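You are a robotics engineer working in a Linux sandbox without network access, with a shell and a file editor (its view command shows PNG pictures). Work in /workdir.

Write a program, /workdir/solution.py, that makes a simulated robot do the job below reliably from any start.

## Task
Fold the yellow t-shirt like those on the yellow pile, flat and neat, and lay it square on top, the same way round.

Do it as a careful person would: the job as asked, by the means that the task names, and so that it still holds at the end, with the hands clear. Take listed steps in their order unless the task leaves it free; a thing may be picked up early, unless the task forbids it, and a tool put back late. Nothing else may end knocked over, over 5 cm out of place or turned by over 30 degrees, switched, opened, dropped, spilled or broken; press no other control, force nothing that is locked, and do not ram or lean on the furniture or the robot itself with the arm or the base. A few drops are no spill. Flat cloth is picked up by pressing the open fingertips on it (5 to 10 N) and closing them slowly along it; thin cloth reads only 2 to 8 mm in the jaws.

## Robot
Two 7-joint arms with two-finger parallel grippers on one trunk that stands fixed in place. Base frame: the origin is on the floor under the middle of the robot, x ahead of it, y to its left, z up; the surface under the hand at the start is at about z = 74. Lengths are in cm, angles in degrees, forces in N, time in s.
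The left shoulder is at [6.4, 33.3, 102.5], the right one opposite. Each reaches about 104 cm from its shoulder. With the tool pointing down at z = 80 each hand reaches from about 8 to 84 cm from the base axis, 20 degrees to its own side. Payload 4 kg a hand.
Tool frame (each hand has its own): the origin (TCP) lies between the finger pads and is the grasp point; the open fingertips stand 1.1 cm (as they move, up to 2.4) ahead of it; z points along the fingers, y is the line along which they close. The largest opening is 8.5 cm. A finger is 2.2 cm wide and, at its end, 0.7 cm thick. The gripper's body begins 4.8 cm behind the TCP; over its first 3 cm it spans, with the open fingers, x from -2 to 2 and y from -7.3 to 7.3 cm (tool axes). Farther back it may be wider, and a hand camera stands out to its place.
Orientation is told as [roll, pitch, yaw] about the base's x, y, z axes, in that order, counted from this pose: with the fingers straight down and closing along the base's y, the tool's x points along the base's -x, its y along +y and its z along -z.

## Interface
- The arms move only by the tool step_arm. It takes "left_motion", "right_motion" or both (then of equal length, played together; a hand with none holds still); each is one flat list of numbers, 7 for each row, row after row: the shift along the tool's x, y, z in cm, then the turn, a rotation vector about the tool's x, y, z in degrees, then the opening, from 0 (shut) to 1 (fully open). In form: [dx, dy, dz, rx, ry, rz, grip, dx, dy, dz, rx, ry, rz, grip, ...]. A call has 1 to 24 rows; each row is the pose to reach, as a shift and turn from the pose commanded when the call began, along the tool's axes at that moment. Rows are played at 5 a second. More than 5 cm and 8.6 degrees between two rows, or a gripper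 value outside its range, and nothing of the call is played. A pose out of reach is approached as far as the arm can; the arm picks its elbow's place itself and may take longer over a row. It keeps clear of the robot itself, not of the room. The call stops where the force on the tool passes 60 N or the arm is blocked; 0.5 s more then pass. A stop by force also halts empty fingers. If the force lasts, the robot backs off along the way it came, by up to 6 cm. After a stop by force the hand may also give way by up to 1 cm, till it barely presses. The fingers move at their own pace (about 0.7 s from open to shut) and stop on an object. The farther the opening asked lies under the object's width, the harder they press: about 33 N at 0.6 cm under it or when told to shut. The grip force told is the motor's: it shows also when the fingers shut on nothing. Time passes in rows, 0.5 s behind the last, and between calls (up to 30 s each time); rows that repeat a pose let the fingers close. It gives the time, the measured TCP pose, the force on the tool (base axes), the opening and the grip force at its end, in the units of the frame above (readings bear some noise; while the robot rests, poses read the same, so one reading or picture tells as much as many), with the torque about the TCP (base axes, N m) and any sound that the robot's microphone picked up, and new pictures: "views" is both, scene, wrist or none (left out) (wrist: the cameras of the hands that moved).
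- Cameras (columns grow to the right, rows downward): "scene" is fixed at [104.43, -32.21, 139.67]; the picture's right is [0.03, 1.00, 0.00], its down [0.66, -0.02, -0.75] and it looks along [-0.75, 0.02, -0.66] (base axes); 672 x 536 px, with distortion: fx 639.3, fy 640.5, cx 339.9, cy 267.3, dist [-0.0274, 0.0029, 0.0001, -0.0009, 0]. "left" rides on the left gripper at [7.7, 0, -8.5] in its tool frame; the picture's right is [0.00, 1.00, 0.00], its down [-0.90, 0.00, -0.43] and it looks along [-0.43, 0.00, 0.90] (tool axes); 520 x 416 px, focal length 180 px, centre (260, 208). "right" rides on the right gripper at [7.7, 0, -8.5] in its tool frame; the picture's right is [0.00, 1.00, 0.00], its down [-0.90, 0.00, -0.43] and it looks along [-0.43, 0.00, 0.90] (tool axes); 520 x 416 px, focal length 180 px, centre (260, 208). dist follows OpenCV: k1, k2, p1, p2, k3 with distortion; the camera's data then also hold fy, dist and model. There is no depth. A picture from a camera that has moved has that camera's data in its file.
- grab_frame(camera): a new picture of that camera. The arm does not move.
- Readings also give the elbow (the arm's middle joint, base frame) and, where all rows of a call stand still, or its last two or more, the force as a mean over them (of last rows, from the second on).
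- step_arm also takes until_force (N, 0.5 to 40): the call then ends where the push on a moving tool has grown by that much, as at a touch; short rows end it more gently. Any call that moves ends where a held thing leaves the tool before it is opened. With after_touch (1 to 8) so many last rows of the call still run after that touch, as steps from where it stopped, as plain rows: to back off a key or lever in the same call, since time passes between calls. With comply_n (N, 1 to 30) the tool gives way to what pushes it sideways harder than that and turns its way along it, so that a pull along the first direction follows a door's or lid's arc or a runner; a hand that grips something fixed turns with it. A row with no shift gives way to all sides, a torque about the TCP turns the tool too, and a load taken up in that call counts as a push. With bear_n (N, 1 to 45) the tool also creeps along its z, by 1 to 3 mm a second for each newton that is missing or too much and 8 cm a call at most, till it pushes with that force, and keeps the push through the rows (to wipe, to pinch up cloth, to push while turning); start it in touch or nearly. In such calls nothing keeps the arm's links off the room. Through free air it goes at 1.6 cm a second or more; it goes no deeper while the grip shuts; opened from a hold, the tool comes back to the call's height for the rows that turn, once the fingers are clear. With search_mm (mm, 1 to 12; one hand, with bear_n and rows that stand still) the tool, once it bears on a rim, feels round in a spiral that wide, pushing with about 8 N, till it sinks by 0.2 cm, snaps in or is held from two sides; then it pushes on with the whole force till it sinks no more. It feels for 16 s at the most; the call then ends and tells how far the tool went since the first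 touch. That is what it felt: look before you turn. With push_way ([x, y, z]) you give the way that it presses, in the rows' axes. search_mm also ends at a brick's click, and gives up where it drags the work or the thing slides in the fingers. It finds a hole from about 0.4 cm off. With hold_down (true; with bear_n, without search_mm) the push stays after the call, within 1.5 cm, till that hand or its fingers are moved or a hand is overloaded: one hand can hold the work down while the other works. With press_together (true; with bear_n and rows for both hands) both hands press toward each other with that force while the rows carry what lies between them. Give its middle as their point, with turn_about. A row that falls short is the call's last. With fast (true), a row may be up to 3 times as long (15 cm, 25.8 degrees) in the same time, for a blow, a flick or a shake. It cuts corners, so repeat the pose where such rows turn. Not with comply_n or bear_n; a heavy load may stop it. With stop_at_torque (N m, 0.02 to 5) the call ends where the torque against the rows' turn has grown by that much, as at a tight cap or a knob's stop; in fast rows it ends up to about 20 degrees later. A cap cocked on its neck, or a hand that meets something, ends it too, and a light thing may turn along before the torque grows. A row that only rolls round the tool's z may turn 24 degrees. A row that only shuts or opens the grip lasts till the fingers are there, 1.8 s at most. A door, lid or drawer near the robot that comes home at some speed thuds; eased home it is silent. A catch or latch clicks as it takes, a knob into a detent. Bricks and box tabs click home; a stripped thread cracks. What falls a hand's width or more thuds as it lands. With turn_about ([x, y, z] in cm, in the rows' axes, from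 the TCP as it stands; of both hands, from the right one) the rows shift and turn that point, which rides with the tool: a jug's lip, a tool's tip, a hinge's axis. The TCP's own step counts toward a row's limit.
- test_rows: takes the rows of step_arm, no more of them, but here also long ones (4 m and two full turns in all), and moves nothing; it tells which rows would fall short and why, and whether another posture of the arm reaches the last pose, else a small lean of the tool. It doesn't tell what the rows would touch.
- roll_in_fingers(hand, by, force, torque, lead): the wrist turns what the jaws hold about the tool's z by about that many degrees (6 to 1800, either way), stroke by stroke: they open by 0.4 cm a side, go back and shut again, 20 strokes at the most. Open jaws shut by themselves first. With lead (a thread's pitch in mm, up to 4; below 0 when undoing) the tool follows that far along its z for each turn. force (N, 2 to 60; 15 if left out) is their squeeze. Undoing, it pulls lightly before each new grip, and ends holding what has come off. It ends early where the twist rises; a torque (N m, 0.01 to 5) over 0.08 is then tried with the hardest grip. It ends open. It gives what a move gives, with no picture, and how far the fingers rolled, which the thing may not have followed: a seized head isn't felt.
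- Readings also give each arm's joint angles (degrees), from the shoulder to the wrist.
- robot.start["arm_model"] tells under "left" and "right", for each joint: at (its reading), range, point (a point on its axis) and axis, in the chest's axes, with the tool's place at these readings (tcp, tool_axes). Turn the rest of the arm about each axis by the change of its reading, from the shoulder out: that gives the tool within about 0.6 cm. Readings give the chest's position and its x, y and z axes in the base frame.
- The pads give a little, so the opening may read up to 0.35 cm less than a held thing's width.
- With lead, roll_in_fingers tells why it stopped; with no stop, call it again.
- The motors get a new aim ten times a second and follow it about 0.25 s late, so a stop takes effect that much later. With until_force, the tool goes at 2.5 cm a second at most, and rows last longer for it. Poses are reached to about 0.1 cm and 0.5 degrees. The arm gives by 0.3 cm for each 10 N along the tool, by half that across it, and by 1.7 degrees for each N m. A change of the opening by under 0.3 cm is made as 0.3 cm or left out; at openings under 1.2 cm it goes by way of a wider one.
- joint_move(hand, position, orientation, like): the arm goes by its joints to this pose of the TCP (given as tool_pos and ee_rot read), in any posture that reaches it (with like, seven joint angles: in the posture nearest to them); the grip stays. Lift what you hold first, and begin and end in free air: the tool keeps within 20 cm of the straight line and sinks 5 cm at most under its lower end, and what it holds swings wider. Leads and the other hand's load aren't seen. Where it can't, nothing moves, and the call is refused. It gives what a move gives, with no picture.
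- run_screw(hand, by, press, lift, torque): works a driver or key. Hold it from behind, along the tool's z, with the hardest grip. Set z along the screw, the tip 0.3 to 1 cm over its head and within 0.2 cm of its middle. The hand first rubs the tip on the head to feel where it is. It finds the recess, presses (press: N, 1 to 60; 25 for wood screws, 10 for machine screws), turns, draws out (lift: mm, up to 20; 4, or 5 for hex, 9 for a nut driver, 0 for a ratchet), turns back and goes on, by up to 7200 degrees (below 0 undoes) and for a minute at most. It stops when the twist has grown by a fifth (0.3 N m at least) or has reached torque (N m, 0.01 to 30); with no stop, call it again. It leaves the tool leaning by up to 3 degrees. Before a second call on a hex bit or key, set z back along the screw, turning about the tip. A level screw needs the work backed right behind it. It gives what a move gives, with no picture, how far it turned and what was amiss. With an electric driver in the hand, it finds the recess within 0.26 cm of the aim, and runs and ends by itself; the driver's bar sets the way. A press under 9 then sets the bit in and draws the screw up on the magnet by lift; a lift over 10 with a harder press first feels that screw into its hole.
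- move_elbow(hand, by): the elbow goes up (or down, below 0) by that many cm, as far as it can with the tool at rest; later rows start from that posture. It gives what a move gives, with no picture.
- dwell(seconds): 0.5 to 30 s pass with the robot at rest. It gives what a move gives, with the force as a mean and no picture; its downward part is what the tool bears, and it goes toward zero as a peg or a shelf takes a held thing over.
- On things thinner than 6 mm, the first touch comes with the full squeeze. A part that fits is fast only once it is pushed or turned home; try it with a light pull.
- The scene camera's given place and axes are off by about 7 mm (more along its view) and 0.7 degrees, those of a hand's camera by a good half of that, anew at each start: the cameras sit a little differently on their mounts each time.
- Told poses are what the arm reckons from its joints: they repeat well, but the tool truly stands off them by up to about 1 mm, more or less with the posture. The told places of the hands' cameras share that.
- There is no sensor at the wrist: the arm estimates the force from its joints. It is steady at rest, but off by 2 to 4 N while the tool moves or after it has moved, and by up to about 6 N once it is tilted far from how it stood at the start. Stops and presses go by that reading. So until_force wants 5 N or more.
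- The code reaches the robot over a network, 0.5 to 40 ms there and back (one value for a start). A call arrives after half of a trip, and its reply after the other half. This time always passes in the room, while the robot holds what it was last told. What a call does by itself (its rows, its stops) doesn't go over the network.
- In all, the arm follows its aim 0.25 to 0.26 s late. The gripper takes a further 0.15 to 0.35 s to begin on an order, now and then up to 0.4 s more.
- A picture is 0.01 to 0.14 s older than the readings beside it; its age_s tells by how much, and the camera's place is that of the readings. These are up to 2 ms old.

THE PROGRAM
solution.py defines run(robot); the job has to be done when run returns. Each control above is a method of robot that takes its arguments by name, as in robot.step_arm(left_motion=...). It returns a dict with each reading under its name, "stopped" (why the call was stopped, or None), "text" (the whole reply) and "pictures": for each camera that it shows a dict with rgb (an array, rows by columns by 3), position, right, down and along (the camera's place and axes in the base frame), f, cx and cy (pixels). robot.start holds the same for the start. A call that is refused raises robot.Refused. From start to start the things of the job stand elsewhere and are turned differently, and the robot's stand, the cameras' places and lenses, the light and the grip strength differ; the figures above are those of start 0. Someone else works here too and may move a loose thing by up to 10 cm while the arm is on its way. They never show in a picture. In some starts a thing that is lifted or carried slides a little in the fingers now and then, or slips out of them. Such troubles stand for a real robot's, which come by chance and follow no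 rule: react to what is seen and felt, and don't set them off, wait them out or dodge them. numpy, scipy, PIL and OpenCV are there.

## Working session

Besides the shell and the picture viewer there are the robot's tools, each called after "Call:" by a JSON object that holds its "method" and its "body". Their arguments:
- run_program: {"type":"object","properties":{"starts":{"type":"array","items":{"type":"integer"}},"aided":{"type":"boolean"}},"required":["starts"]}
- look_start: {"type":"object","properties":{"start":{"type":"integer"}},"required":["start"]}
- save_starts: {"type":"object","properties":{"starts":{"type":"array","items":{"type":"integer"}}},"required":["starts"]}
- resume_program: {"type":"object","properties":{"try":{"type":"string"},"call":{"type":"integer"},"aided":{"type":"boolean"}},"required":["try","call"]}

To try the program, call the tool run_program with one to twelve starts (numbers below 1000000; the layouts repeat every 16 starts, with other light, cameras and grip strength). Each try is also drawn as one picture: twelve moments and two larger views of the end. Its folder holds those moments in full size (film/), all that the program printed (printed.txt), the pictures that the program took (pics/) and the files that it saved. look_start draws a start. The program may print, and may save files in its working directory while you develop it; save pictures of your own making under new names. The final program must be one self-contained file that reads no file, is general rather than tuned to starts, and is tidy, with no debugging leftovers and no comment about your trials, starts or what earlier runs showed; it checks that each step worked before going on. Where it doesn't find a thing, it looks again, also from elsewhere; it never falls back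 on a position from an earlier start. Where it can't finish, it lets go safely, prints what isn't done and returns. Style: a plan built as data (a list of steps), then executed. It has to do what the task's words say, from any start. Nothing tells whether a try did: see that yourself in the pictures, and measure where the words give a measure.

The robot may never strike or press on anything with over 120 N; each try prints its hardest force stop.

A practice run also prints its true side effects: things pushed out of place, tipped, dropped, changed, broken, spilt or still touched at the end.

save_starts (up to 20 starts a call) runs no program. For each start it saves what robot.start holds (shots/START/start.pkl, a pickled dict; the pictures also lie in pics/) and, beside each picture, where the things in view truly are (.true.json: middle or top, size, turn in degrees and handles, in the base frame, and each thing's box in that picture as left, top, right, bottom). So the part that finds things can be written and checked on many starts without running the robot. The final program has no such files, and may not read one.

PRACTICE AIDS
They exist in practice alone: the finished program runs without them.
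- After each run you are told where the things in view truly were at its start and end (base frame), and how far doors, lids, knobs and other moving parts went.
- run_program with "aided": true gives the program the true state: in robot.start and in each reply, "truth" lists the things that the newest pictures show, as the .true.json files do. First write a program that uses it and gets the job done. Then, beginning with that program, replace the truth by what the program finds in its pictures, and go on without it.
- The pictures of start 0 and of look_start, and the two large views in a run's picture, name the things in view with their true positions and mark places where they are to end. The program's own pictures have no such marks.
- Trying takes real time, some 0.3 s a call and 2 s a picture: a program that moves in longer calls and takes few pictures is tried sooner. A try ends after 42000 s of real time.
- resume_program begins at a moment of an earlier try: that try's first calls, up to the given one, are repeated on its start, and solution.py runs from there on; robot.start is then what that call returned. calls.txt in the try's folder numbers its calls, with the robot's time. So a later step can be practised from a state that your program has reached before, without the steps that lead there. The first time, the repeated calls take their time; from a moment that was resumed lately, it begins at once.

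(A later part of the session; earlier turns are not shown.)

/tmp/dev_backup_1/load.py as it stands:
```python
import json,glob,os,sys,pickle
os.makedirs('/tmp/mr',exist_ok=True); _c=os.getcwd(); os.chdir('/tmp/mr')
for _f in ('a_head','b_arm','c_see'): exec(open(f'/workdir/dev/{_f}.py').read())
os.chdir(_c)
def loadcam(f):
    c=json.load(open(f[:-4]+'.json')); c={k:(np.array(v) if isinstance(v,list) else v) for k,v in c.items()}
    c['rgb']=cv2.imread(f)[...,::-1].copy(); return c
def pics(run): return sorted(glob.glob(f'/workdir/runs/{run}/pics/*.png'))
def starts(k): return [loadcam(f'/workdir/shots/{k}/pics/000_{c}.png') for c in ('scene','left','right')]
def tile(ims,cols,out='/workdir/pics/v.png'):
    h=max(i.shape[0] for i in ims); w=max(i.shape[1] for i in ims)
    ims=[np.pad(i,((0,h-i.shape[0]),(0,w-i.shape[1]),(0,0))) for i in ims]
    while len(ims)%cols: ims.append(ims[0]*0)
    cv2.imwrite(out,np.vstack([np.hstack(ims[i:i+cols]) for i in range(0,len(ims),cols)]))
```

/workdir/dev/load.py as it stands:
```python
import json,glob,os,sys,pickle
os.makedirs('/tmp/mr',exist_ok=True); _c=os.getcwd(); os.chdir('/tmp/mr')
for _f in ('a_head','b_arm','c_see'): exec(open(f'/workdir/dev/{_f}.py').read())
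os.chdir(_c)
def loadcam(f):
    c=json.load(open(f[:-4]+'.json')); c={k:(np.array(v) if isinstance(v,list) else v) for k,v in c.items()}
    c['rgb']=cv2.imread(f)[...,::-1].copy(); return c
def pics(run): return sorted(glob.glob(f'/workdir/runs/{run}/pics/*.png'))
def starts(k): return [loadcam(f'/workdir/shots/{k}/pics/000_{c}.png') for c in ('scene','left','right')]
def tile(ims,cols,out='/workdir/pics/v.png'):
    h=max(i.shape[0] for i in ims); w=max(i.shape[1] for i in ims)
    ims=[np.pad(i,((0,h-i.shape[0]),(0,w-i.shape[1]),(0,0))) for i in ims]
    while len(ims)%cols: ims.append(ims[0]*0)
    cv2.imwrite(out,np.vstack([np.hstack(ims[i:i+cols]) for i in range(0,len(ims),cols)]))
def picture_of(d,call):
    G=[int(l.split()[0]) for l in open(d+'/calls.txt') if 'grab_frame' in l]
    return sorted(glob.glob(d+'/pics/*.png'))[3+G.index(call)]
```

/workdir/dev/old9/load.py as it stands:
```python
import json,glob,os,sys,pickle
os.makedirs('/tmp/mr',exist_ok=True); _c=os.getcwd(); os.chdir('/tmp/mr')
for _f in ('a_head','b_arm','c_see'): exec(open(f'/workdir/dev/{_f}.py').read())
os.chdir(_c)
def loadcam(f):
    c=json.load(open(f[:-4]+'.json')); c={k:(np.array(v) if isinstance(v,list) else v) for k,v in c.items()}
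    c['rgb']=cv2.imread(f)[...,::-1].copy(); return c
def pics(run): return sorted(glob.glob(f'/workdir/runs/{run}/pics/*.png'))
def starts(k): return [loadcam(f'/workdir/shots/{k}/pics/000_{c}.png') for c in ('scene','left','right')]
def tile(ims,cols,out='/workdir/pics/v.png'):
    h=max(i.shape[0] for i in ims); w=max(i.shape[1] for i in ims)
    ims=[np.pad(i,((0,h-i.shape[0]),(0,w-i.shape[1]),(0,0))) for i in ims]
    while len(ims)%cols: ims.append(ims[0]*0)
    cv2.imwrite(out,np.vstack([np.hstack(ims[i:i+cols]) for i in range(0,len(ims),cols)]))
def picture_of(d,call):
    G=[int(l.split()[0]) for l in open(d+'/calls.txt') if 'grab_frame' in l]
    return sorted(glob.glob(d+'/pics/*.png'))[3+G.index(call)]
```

View /workdir/pics/v.png

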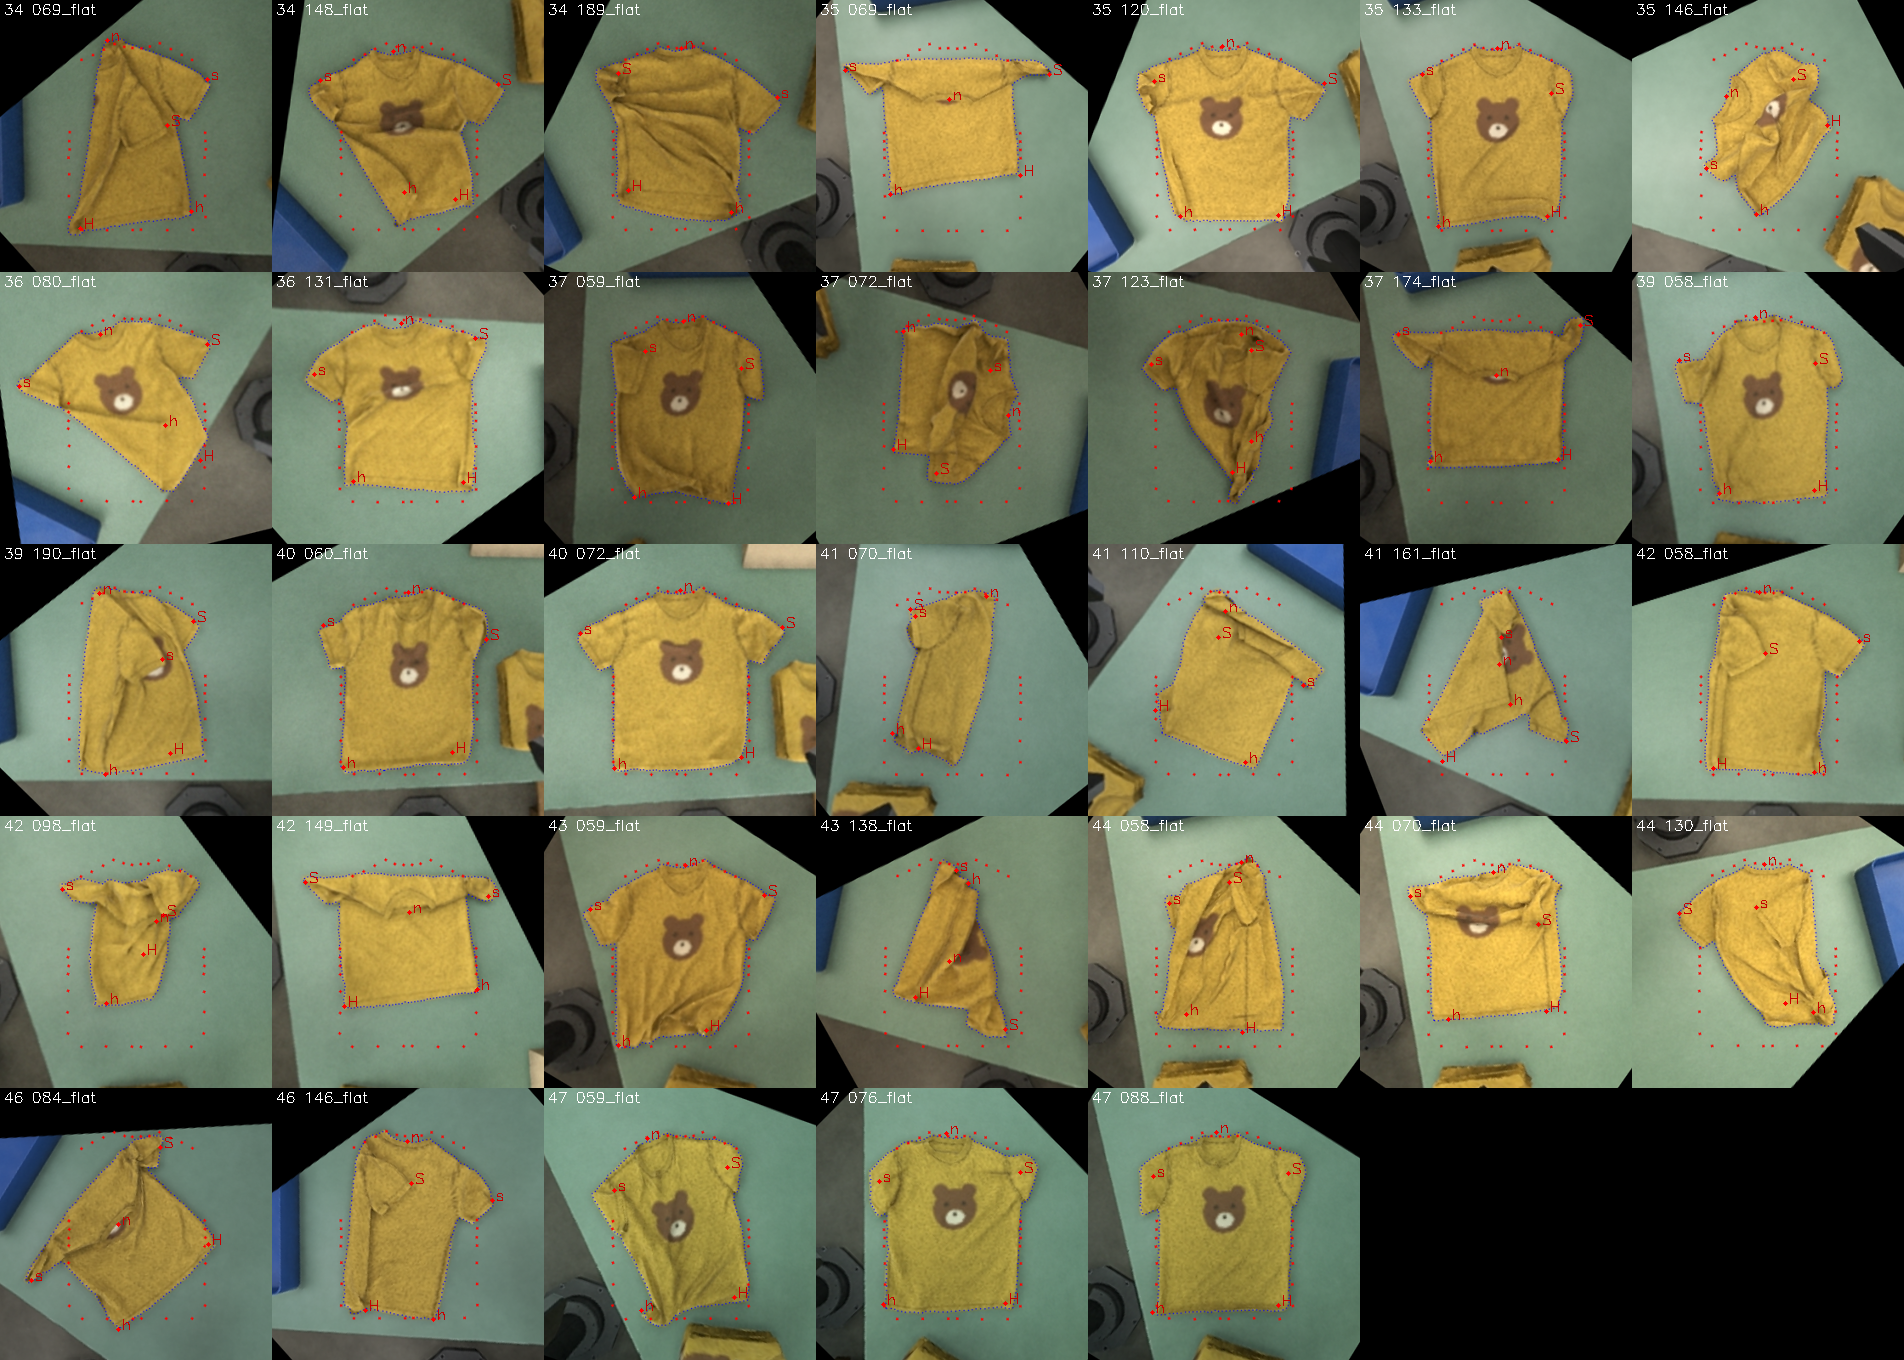

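```bash
cd /workdir; python3 - <<'E'
import cv2,glob,numpy as np
d='runs/012_start47/pics/'
fs=['143_scene','145_scene','149_scene','153_scene','146_left','150_left','147_right','151_right']
ims=[cv2.resize(cv2.imread(d+f+'.png'),(480,384)) for f in fs]
h=[cv2.resize(cv2.imread(f)[0:220,0:320],(480,330)) for f in sorted(glob.glob('runs/012_start47/v*halved.png'))[:1]+sorted(glob.glob('runs/012_start40/v*halved.png'))[:1]+sorted(glob.glob('runs/012_start47/v*stacked.png'))]
cv2.imwrite('pics/v.png',np.vstack([np.hstack(ims[:4]),np.hstack(ims[4:]),np.hstack(h)]))
E
grep -h "ON PILE" -A1 runs/009_start*/log.txt | cut -c1-330; grep -H "SETBACK" runs/009_start*/log.txt | cut -c1-150; grep -h "tauten" runs/009_start*/log.txt | sed 's/ F .* w / w /' | cut -c1-70 | paste - - - | head -40
```

```text
[107] t=219.1 ON PILE x [-12.1, 9.7] y [-11.3, 11.0] half [9.5, 11.7] print off -0.6 -0.2 wrinkles 0.14 overlap [-0.9, 1.1]
   truth own [[-7.3, 9.4, 5.9], [-2.7, 9.4, 6.7], [-2.9, -3.9, 6.3], [-0.2, -3.6, 6.9]] neck [[0.8, 7.6, 8.0]] corners [[9.3, -8.6, 9.4], [7.4, 9.7, 6.6], [-10.1, 9.0, 5.1], [-11.4, -11.0, 7.2]] {'centre': [41.4, -53.9, 81.8], 'top_z': 86.1, 'lies_open': 0.26}
--
[120] t=233.1 ON PILE x [-11.3, 10.2] y [-12.8, 10.5] half [9.5, 11.8] print off -0.1 -0.2 wrinkles 0.50 overlap [-0.0, -0.2]
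   truth own [[-9.7, 9.2, 5.0], [0.9, 6.8, 6.4], [-1.8, -0.7, 6.3], [2.8, 0.7, 8.0]] neck [[-0.5, 7.5, 7.2]] corners [[8.1, -11.4, 9.0], [6.6, 10.0, 7.4], [-11.7, 8.4, 5.2], [-7.9, -11.0, 8.6]] {'centre': [37.4, -62.5, 81.7], 'top_z': 84.7, 'lies_open': 0.27}
--
[109] t=219.1 ON PILE x [-11.0, 9.9] y [-12.4, 10.9] half [9.4, 11.8] print off -1.3 0.3 wrinkles 0.29 overlap [-0.9, -0.2]
   truth own [[-5.3, 7.3, 6.4], [-3.8, 2.4, 7.1], [-0.5, -0.0, 6.3], [-0.2, 2.5, 8.5]] neck [[0.4, 9.1, 6.7]] corners [[8.0, 8.6, 6.9], [-9.7, 8.5, 6.0], [-7.4, -11.4, 7.7], [6.7, -8.7, 8.8]] {'centre': [41.3, -54.9, 82.2], 'top_z': 86.4, 'lies_open': 0.26}
runs/009_start16/log.txt:   SETBACK the halves do not lie neatly on each other
runs/009_start16/log.txt:   SETBACK the cloth has slipped from the fingers
runs/009_start17/log.txt:   SETBACK the shirt does not come to lie flat
runs/009_start18/log.txt:   SETBACK an arm fell short
runs/009_start18/log.txt:   SETBACK an arm fell short
runs/009_start18/log.txt:   SETBACK an arm fell short
runs/009_start18/log.txt:   SETBACK an arm fell short
runs/009_start18/log.txt:   SETBACK an arm fell short
runs/009_start18/log.txt:   SETBACK an arm fell short
runs/009_start18/log.txt:   SETBACK an arm fell short
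runs/009_start19/log.txt:   SETBACK an arm fell short
runs/009_start19/log.txt:   SETBACK an arm fell short
runs/009_start19/log.txt:   SETBACK an arm fell short
runs/009_start19/log.txt:   SETBACK an arm fell short
runs/009_start19/log.txt:   SETBACK an arm fell short
runs/009_start19/log.txt:   SETBACK an arm fell short
runs/009_start19/log.txt:   SETBACK an arm fell short
runs/009_start21/log.txt:   SETBACK stopped in row 7 (left hand): the held thing left the tool; the commanded pose is now the measured one
runs/009_start21/log.txt:   SETBACK an arm fell short
runs/009_start21/log.txt:   SETBACK the shirt does not come to lie flat
runs/009_start24/log.txt:   SETBACK the shirt does not come to lie flat
runs/009_start24/log.txt:   SETBACK an arm fell short
runs/009_start24/log.txt:   SETBACK the shirt does not come to lie flat
runs/009_start25/log.txt:   SETBACK the cloth has slipped from the fingers
runs/009_start25/log.txt:   SETBACK the shirt does not come to lie flat
runs/009_start26/log.txt:   SETBACK the halves do not lie neatly on each other
runs/009_start26/log.txt:   SETBACK the shirt does not come to lie flat
runs/009_start26/log.txt:   SETBACK the shirt does not come to lie flat
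runs/009_start30/log.txt:   SETBACK an arm fell short
runs/009_start30/log.txt:   SETBACK stopped in row 19 (left hand): the held thing left the tool; the commanded pose is now the measured one
runs/009_start30/log.txt:   SETBACK the shirt does not come to lie flat
runs/009_start30/log.txt:   SETBACK the shirt does not come to lie flat
   tauten 38.9 -> 48.4 taut False w 0.28 0.32	   tauten 21.8 -> 28.0 taut True w 0.28 0.2	   tauten 17.0 -> 18.9 taut True w 0.28 0.32
   tauten 19.3 -> 27.0 taut True w 0.24 0.2	   tauten 26.7 -> 31.0 taut True w 0.36 0.24	   tauten 27.8 -> 31.7 taut True w 0.24 0.4
   tauten 23.7 -> 31.3 taut True w 0.52 0.0	   tauten 39.1 -> 48.5 taut False w 0.27 0.23	   tauten 21.4 -> 26.8 taut True w 0.23 0.21
   tauten 17.1 -> 26.3 taut True w 0.21 0.36	   tauten 22.4 -> 28.2 taut True w 0.27 0.23	   tauten 16.2 -> 20.0 taut True w 0.36 0.27
   tauten 18.2 -> 20.6 taut True w 0.27 0.21	   tauten 19.4 -> 22.9 taut True w 0.27 0.32	   tauten 39.7 -> 48.2 taut True w 0.24 0.2
   tauten 37.9 -> 48.9 taut False w 0.29 0.21	   tauten 37.6 -> 47.2 taut True w 0.44 0.2	   tauten 17.2 -> 21.9 taut True w 0.4 0.35
   tauten 40.9 -> 48.8 taut False w 0.44 0.15	   tauten 38.4 -> 46.6 taut True w 0.44 0.33	   tauten 25.5 -> 30.3 taut True w 0.44 0.44
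   tauten 39.1 -> 48.9 taut False w 0.3 0.49	   tauten 25.3 -> 30.1 taut True w 0.27 0.19	   tauten 25.5 -> 27.9 taut True w 0.19 0.27
   tauten 28.0 -> 31.5 taut True w 0.34 0.3	   tauten 36.2 -> 47.8 taut False w 0.32 0.24	   tauten 22.3 -> 26.4 taut True w 0.27 0.19
   tauten 37.3 -> 45.5 taut True w 0.35 0.24	   tauten 18.5 -> 21.6 taut True w 0.35 0.24	   tauten 36.4 -> 48.0 taut False w 0.24 0.51
   tauten 33.4 -> 37.7 taut True w 0.19 0.24	   tauten 36.7 -> 45.8 taut True w 0.52 0.48	   tauten 21.7 -> 25.2 taut True w 0.32 0.24
   tauten 20.0 -> 24.9 taut True w 0.24 0.24	   tauten 34.0 -> 40.9 taut True w 0.36 0.32	   tauten 24.6 -> 29.6 taut True w 0.36 0.28
   tauten 37.6 -> 43.6 taut True w 0.28 0.28	   tauten 19.6 -> 24.4 taut True w 0.28 0.33	   tauten 17.9 -> 21.3 taut True w 0.25 0.28
   tauten 20.7 -> 26.0 taut True w 0.35 0.45	   tauten 27.3 -> 31.1 taut True w 0.35 0.47	   tauten 30.1 -> 41.5 taut False w 0.33 0.35
   tauten 20.7 -> 25.5 taut True w 0.33 0.2	   tauten 33.0 -> 44.7 taut False w 0.29 0.32	   tauten 26.0 -> 30.5 taut True w 0.25 0.25
   tauten 26.6 -> 30.7 taut True w 0.29 0.29	   tauten 26.0 -> 31.8 taut True w 0.22 0.22	   tauten 27.7 -> 30.7 taut True w 0.29 0.32
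   tauten 37.2 -> 47.7 taut True w 0.53 0.25	   tauten 41.7 -> 48.9 taut False w 0.39 0.25	   tauten 23.2 -> 29.7 taut True w 0.39 0.45
   tauten 33.2 -> 44.6 taut False w 0.53 0.39	   tauten 25.5 -> 34.4 taut True w 0.39 0.36	   tauten 39.3 -> 48.8 taut False w 0.25 0.25
   tauten 29.6 -> 38.1 taut True w 0.25 0.36	   tauten 40.0 -> 48.6 taut False w 0.27 0.23	   tauten 20.9 -> 25.8 taut True w 0.27 0.27
   tauten 24.4 -> 27.0 taut True w 0.23 0.23	   tauten 27.5 -> 31.3 taut True w 0.34 0.46	
```

View /workdir/pics/v.png

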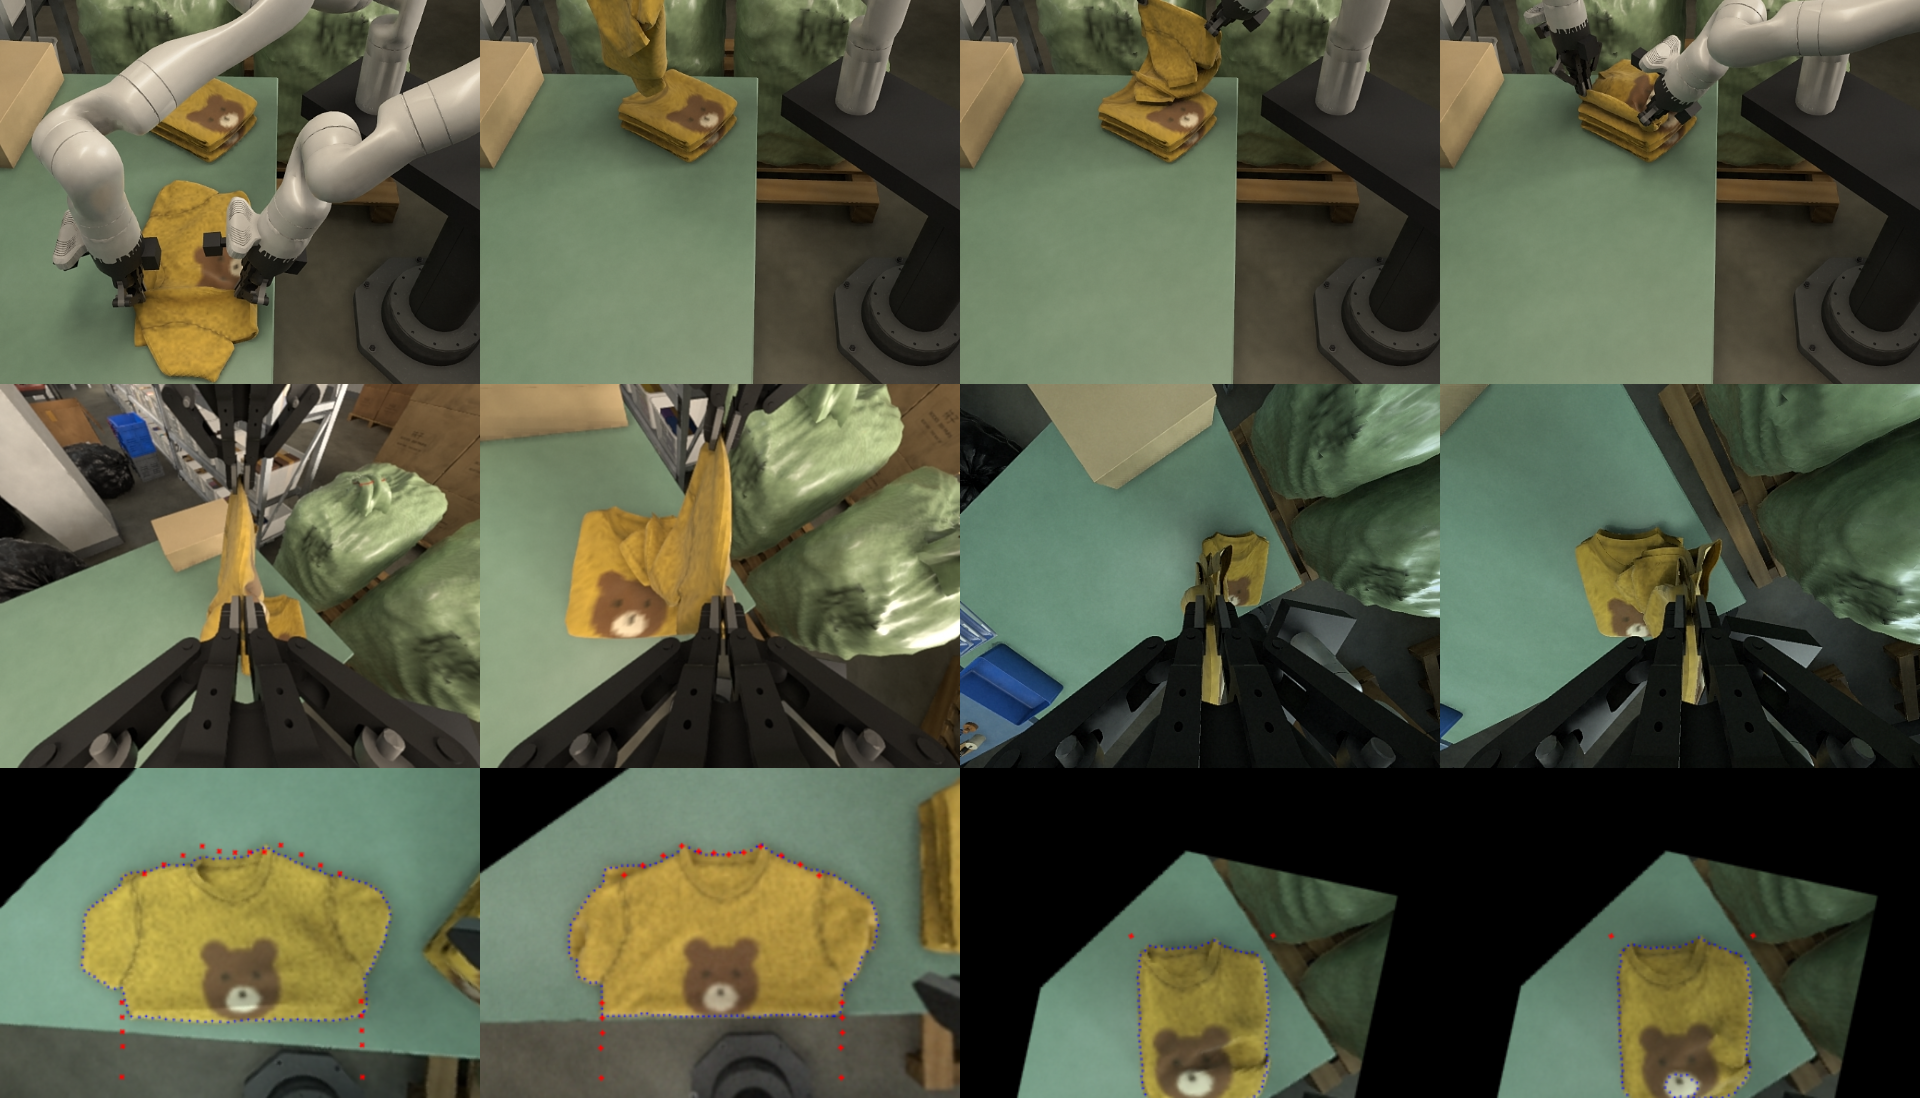

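```bash
cd /workdir; grep -n "def tauten" -A12 dev/old9/d_job.py; grep -n "def press_and_shut" -A45 dev/old9/d_job.py; grep -n "def fold_half" -A16 dev/old9/d_job.py; grep -n "def end_grips" -A22 dev/old9/d_job.py
```

```text
283:    def tauten(self, more):
284-        """Draws the hands apart, by `more` at most, until the cloth between them pulls; gives the span to keep."""
285-        left, right = (self.tip(hand)[:2] for hand in HANDS)
286-        self.go({hand: (above(self.tip(hand)[:2], 11),) for hand in HANDS})
287-        out = unit(right - left) * np.clip(49 - apart(left, right), 1, more) / 2
288-        taut = self.go({"step": 0.35, "left": (above(left - out, 11),), "right": (above(right + out, 11),)}, until_force=6)
289-        log(f'   tauten {apart(left, right):.1f} -> {apart(self.tip("left"), self.tip("right")):.1f} taut {taut} F {self.state["left_force"]} {self.state["right_force"]} w {self.width("left")} {self.width("right")}')  #dev
290-        self.check_hold(HANDS)
291-        return apart(self.tip("left"), self.tip("right")) - 0.7 * taut
292-
293-    def lay(self, ends, trail, path, rest, manner, support=0.0, pace=3.5):
294-        """Hangs what both hands hold at the start of a path (see ramp) and lays it down along that,
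295-        so that it trails from the hands, which come to `ends`, in the direction `trail`."""
242:    def press_and_shut(self, low, shifts, clear, press):
243-        self.go({hand: (low[hand] + clear * UP,) for hand in low})
244-        before = {hand: self.push(hand) for hand in low}
245-        self.go({"step": 0.5, **{hand: (low[hand] - 0.9 * UP,) for hand in low}}, until_force=6)
246-
247-        def deeper(hand, least):
248-            return self.tip(hand) - UP * np.clip((press - self.push(hand) + before[hand]) / 18, least, 0.5)
249-
250-        touch = {h: (round(float(self.tip(h)[2] - low[h][2]), 2), self.push(h)) for h in low}  #dev
251-        self.go({hand: (deeper(hand, 0.15) - 0.2 * abs(self.axes(hand)[2, 0]) * UP,) for hand in low})
252-        mid = {h: self.push(h) for h in low}  #dev
253-        deep = {hand: deeper(hand, 0) for hand in low}
254-        self.go({hand: (deep[hand],) for hand in low},
255-                {"rows": 3, **{hand: (deep[hand] + shifts[hand], None, 1.5) for hand in low}},
256-                {hand: (None, None, 0) for hand in low}, {hand: (deep[hand] + shifts[hand] + 2.5 * UP,) for hand in low})
257-        for h in low: log(f'   pinch {h} at {r1(low[h])} head {wrap(heading_of(self.axes(h))):.0f} lean {np.degrees(np.arcsin(self.axes(h)[2,0])):.0f} shift {np.linalg.norm(shifts[h]):.1f} touch {touch[h]} F {before[h]} {mid[h]} width {self.width(h)} t={self.state["clock"]}')  #dev
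258-
259-    def pinch(self, grips, rest=0.35, clear=1.0):
260-        """Pinches cloth that lies `rest` high and lifts it a little."""
261-        axes = self.stances({hand: above(grip.place, rest) for hand, grip in grips.items()},
262-                            {hand: grip.headings or [bearing(hand, grip.place)] for hand, grip in grips.items()}, PINCHING)
263-        shifts = {}
264-        for hand, grip in grips.items():
265-            along = axes[hand][:2, 1] @ grip.inward * bool(grip.headings)
266-            shifts[hand] = axes[hand][:, 1] * along * grip.opening / 2
267-            axes[hand] = axes[hand] @ Rotation.from_euler("x", -along * grip.step / (grip.opening + 0.7)).as_matrix()
268-        for attempt in range(3):
269-            low = {hand: above(grip.place + 0.7 * attempt * grip.inward, rest - grip.step / 2) + heel(axes[hand])
270-                   for hand, grip in grips.items()}
271-            if attempt == 0:
272-                self.travel({hand: (low[hand] + (clear + 1 + sag(axes[hand])) * UP - 6 * axes[hand][:, 2], axes[hand], grip.opening)
273-                             for hand, grip in grips.items()})
274-            else:
275-                self.go({hand: (low[hand] + clear * UP,) for hand in low},
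276-                        {hand: (None, None, grip.opening) for hand, grip in grips.items()})
277-            self.press_and_shut(low, shifts, clear, 8 + attempt)
278-            grips = {hand: grip for hand, grip in grips.items() if self.width(hand) < (grip.least if attempt < 2 else HELD)}
279-            if not grips:
280-                return
281-        raise Setback("the fingers found no hold")
282-
283-    def tauten(self, more):
284-        """Draws the hands apart, by `more` at most, until the cloth between them pulls; gives the span to keep."""
285-        left, right = (self.tip(hand)[:2] for hand in HANDS)
286-        self.go({hand: (above(self.tip(hand)[:2], 11),) for hand in HANDS})
287-        out = unit(right - left) * np.clip(49 - apart(left, right), 1, more) / 2
551:    def fold_half(self):
552-        """Hangs the shirt by the middles of its sides and lays it down, the hem's half underneath."""
553-        flat, self.shirt, self.at_hem = self.shirt, self.halved_place(), set()
554-        middle = flat.at(0, flat.own(self.view.emblem)[1] - PRINT + V['half'])
555-        headings = facing(way(angle(flat.right) - 0.35 * wrap(angle(self.shirt.up) - angle(flat.up))))
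556-        grips = {hand: Grip(middle + out * (min(self.view.extent(middle, out), BODY + 1) - 1.7), -out, headings)
557-                 for hand, out in zip(HANDS, (-flat.right, flat.right))}
558-        log('   HALVED at', self.uv(self.shirt.at(0, 33)), 'up', round(wrap(angle(self.shirt.up) - angle(self.into))))  #dev
559-        self.pinch(grips)
560-        span = self.tauten(6)
561-        self.place, self.trail = self.shirt.at(0, 33), self.shirt.up
562-        self.lay({"left": self.shirt.at(-span / 2, HALF), "right": self.shirt.at(span / 2, HALF)}, self.trail, ramp(LENGTH - HALF, 4), 1.1, LAYING)
563-        self.let_go({hand: -V['hsweep'] * self.trail for hand in HANDS})
564-        self.see_halved()
565-
566-    def see_halved(self):
567-        """Finds the halved shirt's axes from its fold and its print, and checks that it lies well."""
500:    def end_grips(self, hem):
501-        """Grips on the corners of the hem or on the shoulders, and a cost for laying the shirt by them."""
502-        view, out = self.view, -self.shirt.up if hem else self.shirt.up
503-        x, y = self.shirt.own(view.rim)
504-        grips = {}
505-        for hand, side in zip(HANDS, (-x, x) if view.face_up else (x, -x)):
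506-            scores = np.minimum(side, BODY + 2) - y if hem else y + 0.6 * side - 3 * over(side - 14)
507-            point, inward = view.grip(scores - 9 * over(1 - ROOM.read(self.inside, view.rim)))
508-            grips[hand] = Grip(point + 2.3 * inward, inward, facing(left_of(out)), 3.0)
509-        left, right = (grips[hand].place for hand in HANDS)
510-        return grips, (effort("left", left) / 3 + effort("right", right) / 3 + crowding(left, right) / 3 - 2 * out @ self.trail
511-                       + over(24 - apart(left, right)) / 4 + over(abs(wrap(angle(right - left) - angle(self.spot.right))) - 110))
512-
513-    def lies_flat(self, misfit, slack):
514-        """Whether the shirt lies face up, with its upper half spread and its lower half roughly so."""
515-        view, upper = self.view, flat_shape()[1] > 15
516-        log(f'[{self.calls}] t={self.state["clock"]} FLAT top {np.abs(misfit[upper]).mean():.2f} max {np.abs(misfit[upper]).max():.1f} low {np.abs(misfit[~upper]).mean():.2f} wrinkles {view.wrinkles(self.shirt, 2 * BODY, 20, 39):.2f} area {view.area(view.mask):.0f} print {view.area(view.print):.0f} at {r1(self.shirt.own(view.emblem))} middle {r1(self.spot.own(self.shirt.at(0, 22)))} turn {wrap(angle(self.shirt.up) - angle(self.spot.up)):.0f}'); view.draw(f'v{self.calls:03d}_flat', self.shirt, flat_shape()); self.tell(self.shirt)  #dev
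517-        return view.area(view.print) > 76 and slack > max(
518-            np.abs(misfit[upper]).mean() / 0.6, np.abs(misfit[upper]).max() / 1.6, np.abs(misfit[~upper]).mean() / 2,
519-            apart(self.shirt.at(0, PRINT), view.emblem) / 1.5, view.wrinkles(self.shirt, 2 * BODY, 20, 39) / 0.25,
520-            abs(wrap(angle(self.shirt.up) - angle(self.spot.up))) / 45)
521-
522-    def spread(self):
```

```bash
cd /workdir; for s in 35 37 39 40 43 44; do echo "--- $s"; grep -B4 -A4 "tauten.* 0\.0\b" runs/012_start$s/log.txt | grep -v truth | cut -c1-200 | grep -B3 "w 0.0 \|[0-9] 0.0$" ; done; head -20 runs/012_start37/calls.txt; cat runs/012_start37/printed.txt
```

```text
--- 35
   HALVED at [7.4, 20.6] up 25
   pinch left at [60.7, -27.3, 74.7] head -45 lean 18 shift 0.5 touch (-0.07, 0.4) F -0.6 5.7 width 0.4 t=330.5
   pinch right at [73.1, -51.2, 74.4] head -46 lean 0 shift 0.5 touch (-0.07, 1.1) F 1.0 4.4 width 0.36 t=330.5
   tauten 26.6 -> 32.6 taut True F [0.8, -1.9, -1.4] [-0.7, -0.8, 0.0] w 0.0 0.36
--- 37
   HALVED at [15.3, 23.5] up 60
   pinch left at [59.7, -32.6, 74.9] head -30 lean 30 shift 0.3 touch (0.01, 0.1) F 0.2 3.7 width 0.27 t=130.5
   pinch right at [79.8, -50.7, 74.5] head -30 lean 10 shift 0.3 touch (-0.01, 3.0) F 1.8 6.7 width 0.36 t=130.5
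   tauten 26.9 -> 32.9 taut True F [1.5, 2.0, -0.8] [0.2, -1.0, -1.3] w 0.27 0.0
--- 39
   holds [('shoulder', np.float64(0.4), [[-12.6, 34.2], [12.7, 37.4]]), ('hem', np.float64(0.3), [[-10.2, 2.3], [11.7, 3.0]])]
   pinch left at [74.1, -26.8, 75.1] head -54 lean 40 shift 1.0 touch (-0.14, 0.7) F 0.3 4.5 width 0.37 t=132.6
   pinch right at [91.6, -45.5, 74.9] head -38 lean 32 shift 0.6 touch (0.11, -0.1) F -1.5 3.2 width 0.44 t=132.6
   tauten 26.0 -> 33.6 taut True F [-1.1, -0.4, -0.8] [2.7, -3.7, -3.6] w 0.37 0.0
--- 40
     done [38, 42, 0, 40, 0, 84, 0] 332.6 None
   corner right False [-0.8, 31.4] 40.3 effort 0.0
   pinch right at [55.7, 20.1, 74.7] head 47 lean 20 shift 0.0 touch (-0.12, 2.1) F 0.0 4.5 width 0.51 t=345.6
   tauten 38.1 -> 46.1 taut True F [-1.5, 0.6, 0.0] [0.4, -1.3, -1.7] w 0.37 0.0
--
     done [39, 41, 0, 42, 0, 83, 0] 392.2 None
   corner right False [-0.5, 31.2] 40.0 effort 0.0
   pinch right at [56.0, 20.3, 74.7] head 47 lean 20 shift 0.0 touch (-0.14, 2.2) F -0.8 3.9 width 0.48 t=405.0
   tauten 37.6 -> 46.8 taut True F [-0.2, -0.2, -0.4] [0.0, -1.5, -1.2] w 0.0 0.48
--- 43
   holds [('shoulder', np.float64(0.1), [[-12.8, 35.5], [13.4, 37.2]]), ('hem', np.float64(2.0), [[-13.0, 1.5], [6.9, 4.9]])]
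   pinch left at [71.6, -16.4, 74.9] head -59 lean 30 shift 1.2 touch (-0.07, 1.4) F 0.3 5.3 width 0.36 t=129.5
   pinch right at [86.6, -38.0, 74.9] head -53 lean 28 shift 1.3 touch (-0.02, 1.9) F 0.0 6.0 width 0.36 t=129.5
   tauten 26.5 -> 31.3 taut True F [-1.8, 2.3, -0.6] [-1.2, 1.0, -1.0] w 0.0 0.36
--- 44
   holds [('hem', np.float64(0.2), [[-13.3, 7.9], [12.7, 10.7]]), ('shoulder', np.float64(0.3), [[-13.8, 36.0], [12.3, 37.5]])]
   pinch left at [50.2, -40.3, 74.8] head -55 lean 26 shift 1.2 touch (-0.16, 0.3) F -0.4 4.9 width 0.32 t=164.9
   pinch right at [67.1, -59.3, 74.4] head -55 lean -0 shift 1.2 touch (-0.04, 2.1) F -1.9 3.8 width 0.52 t=164.9
   tauten 25.3 -> 31.1 taut True F [-1.0, 0.7, -0.8] [-0.9, 0.8, -1.8] w 0.32 0.0
1 3.2 s step_arm
2 3.3 s grab_frame
3 3.3 s grab_frame
4 6.3 s joint_move
5 9.0 s joint_move
6 11.3 s step_arm
7 12.3 s step_arm
8 15.5 s step_arm
9 17.1 s step_arm
10 18.7 s step_arm
11 18.7 s grab_frame
12 21.0 s step_arm
13 22.1 s step_arm
14 25.8 s step_arm
15 31.1 s step_arm
16 32.7 s step_arm
17 32.7 s grab_frame
18 33.8 s step_arm
19 35.8 s step_arm
20 35.8 s grab_frame
Could not fold the shirt in half: the cloth has slipped from the fingers.
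Could not spread the shirt face up: the shirt does not lie open.
Could not spread the shirt face up: the shirt does not lie open.
Could not spread the shirt face up: the shirt does not come to lie flat.
```

```bash
cd /workdir; python3 dev/ann2.py 009 flat 8 0.75 16 17 21 22 24 25 26 29 30 31
```

```text
30
```

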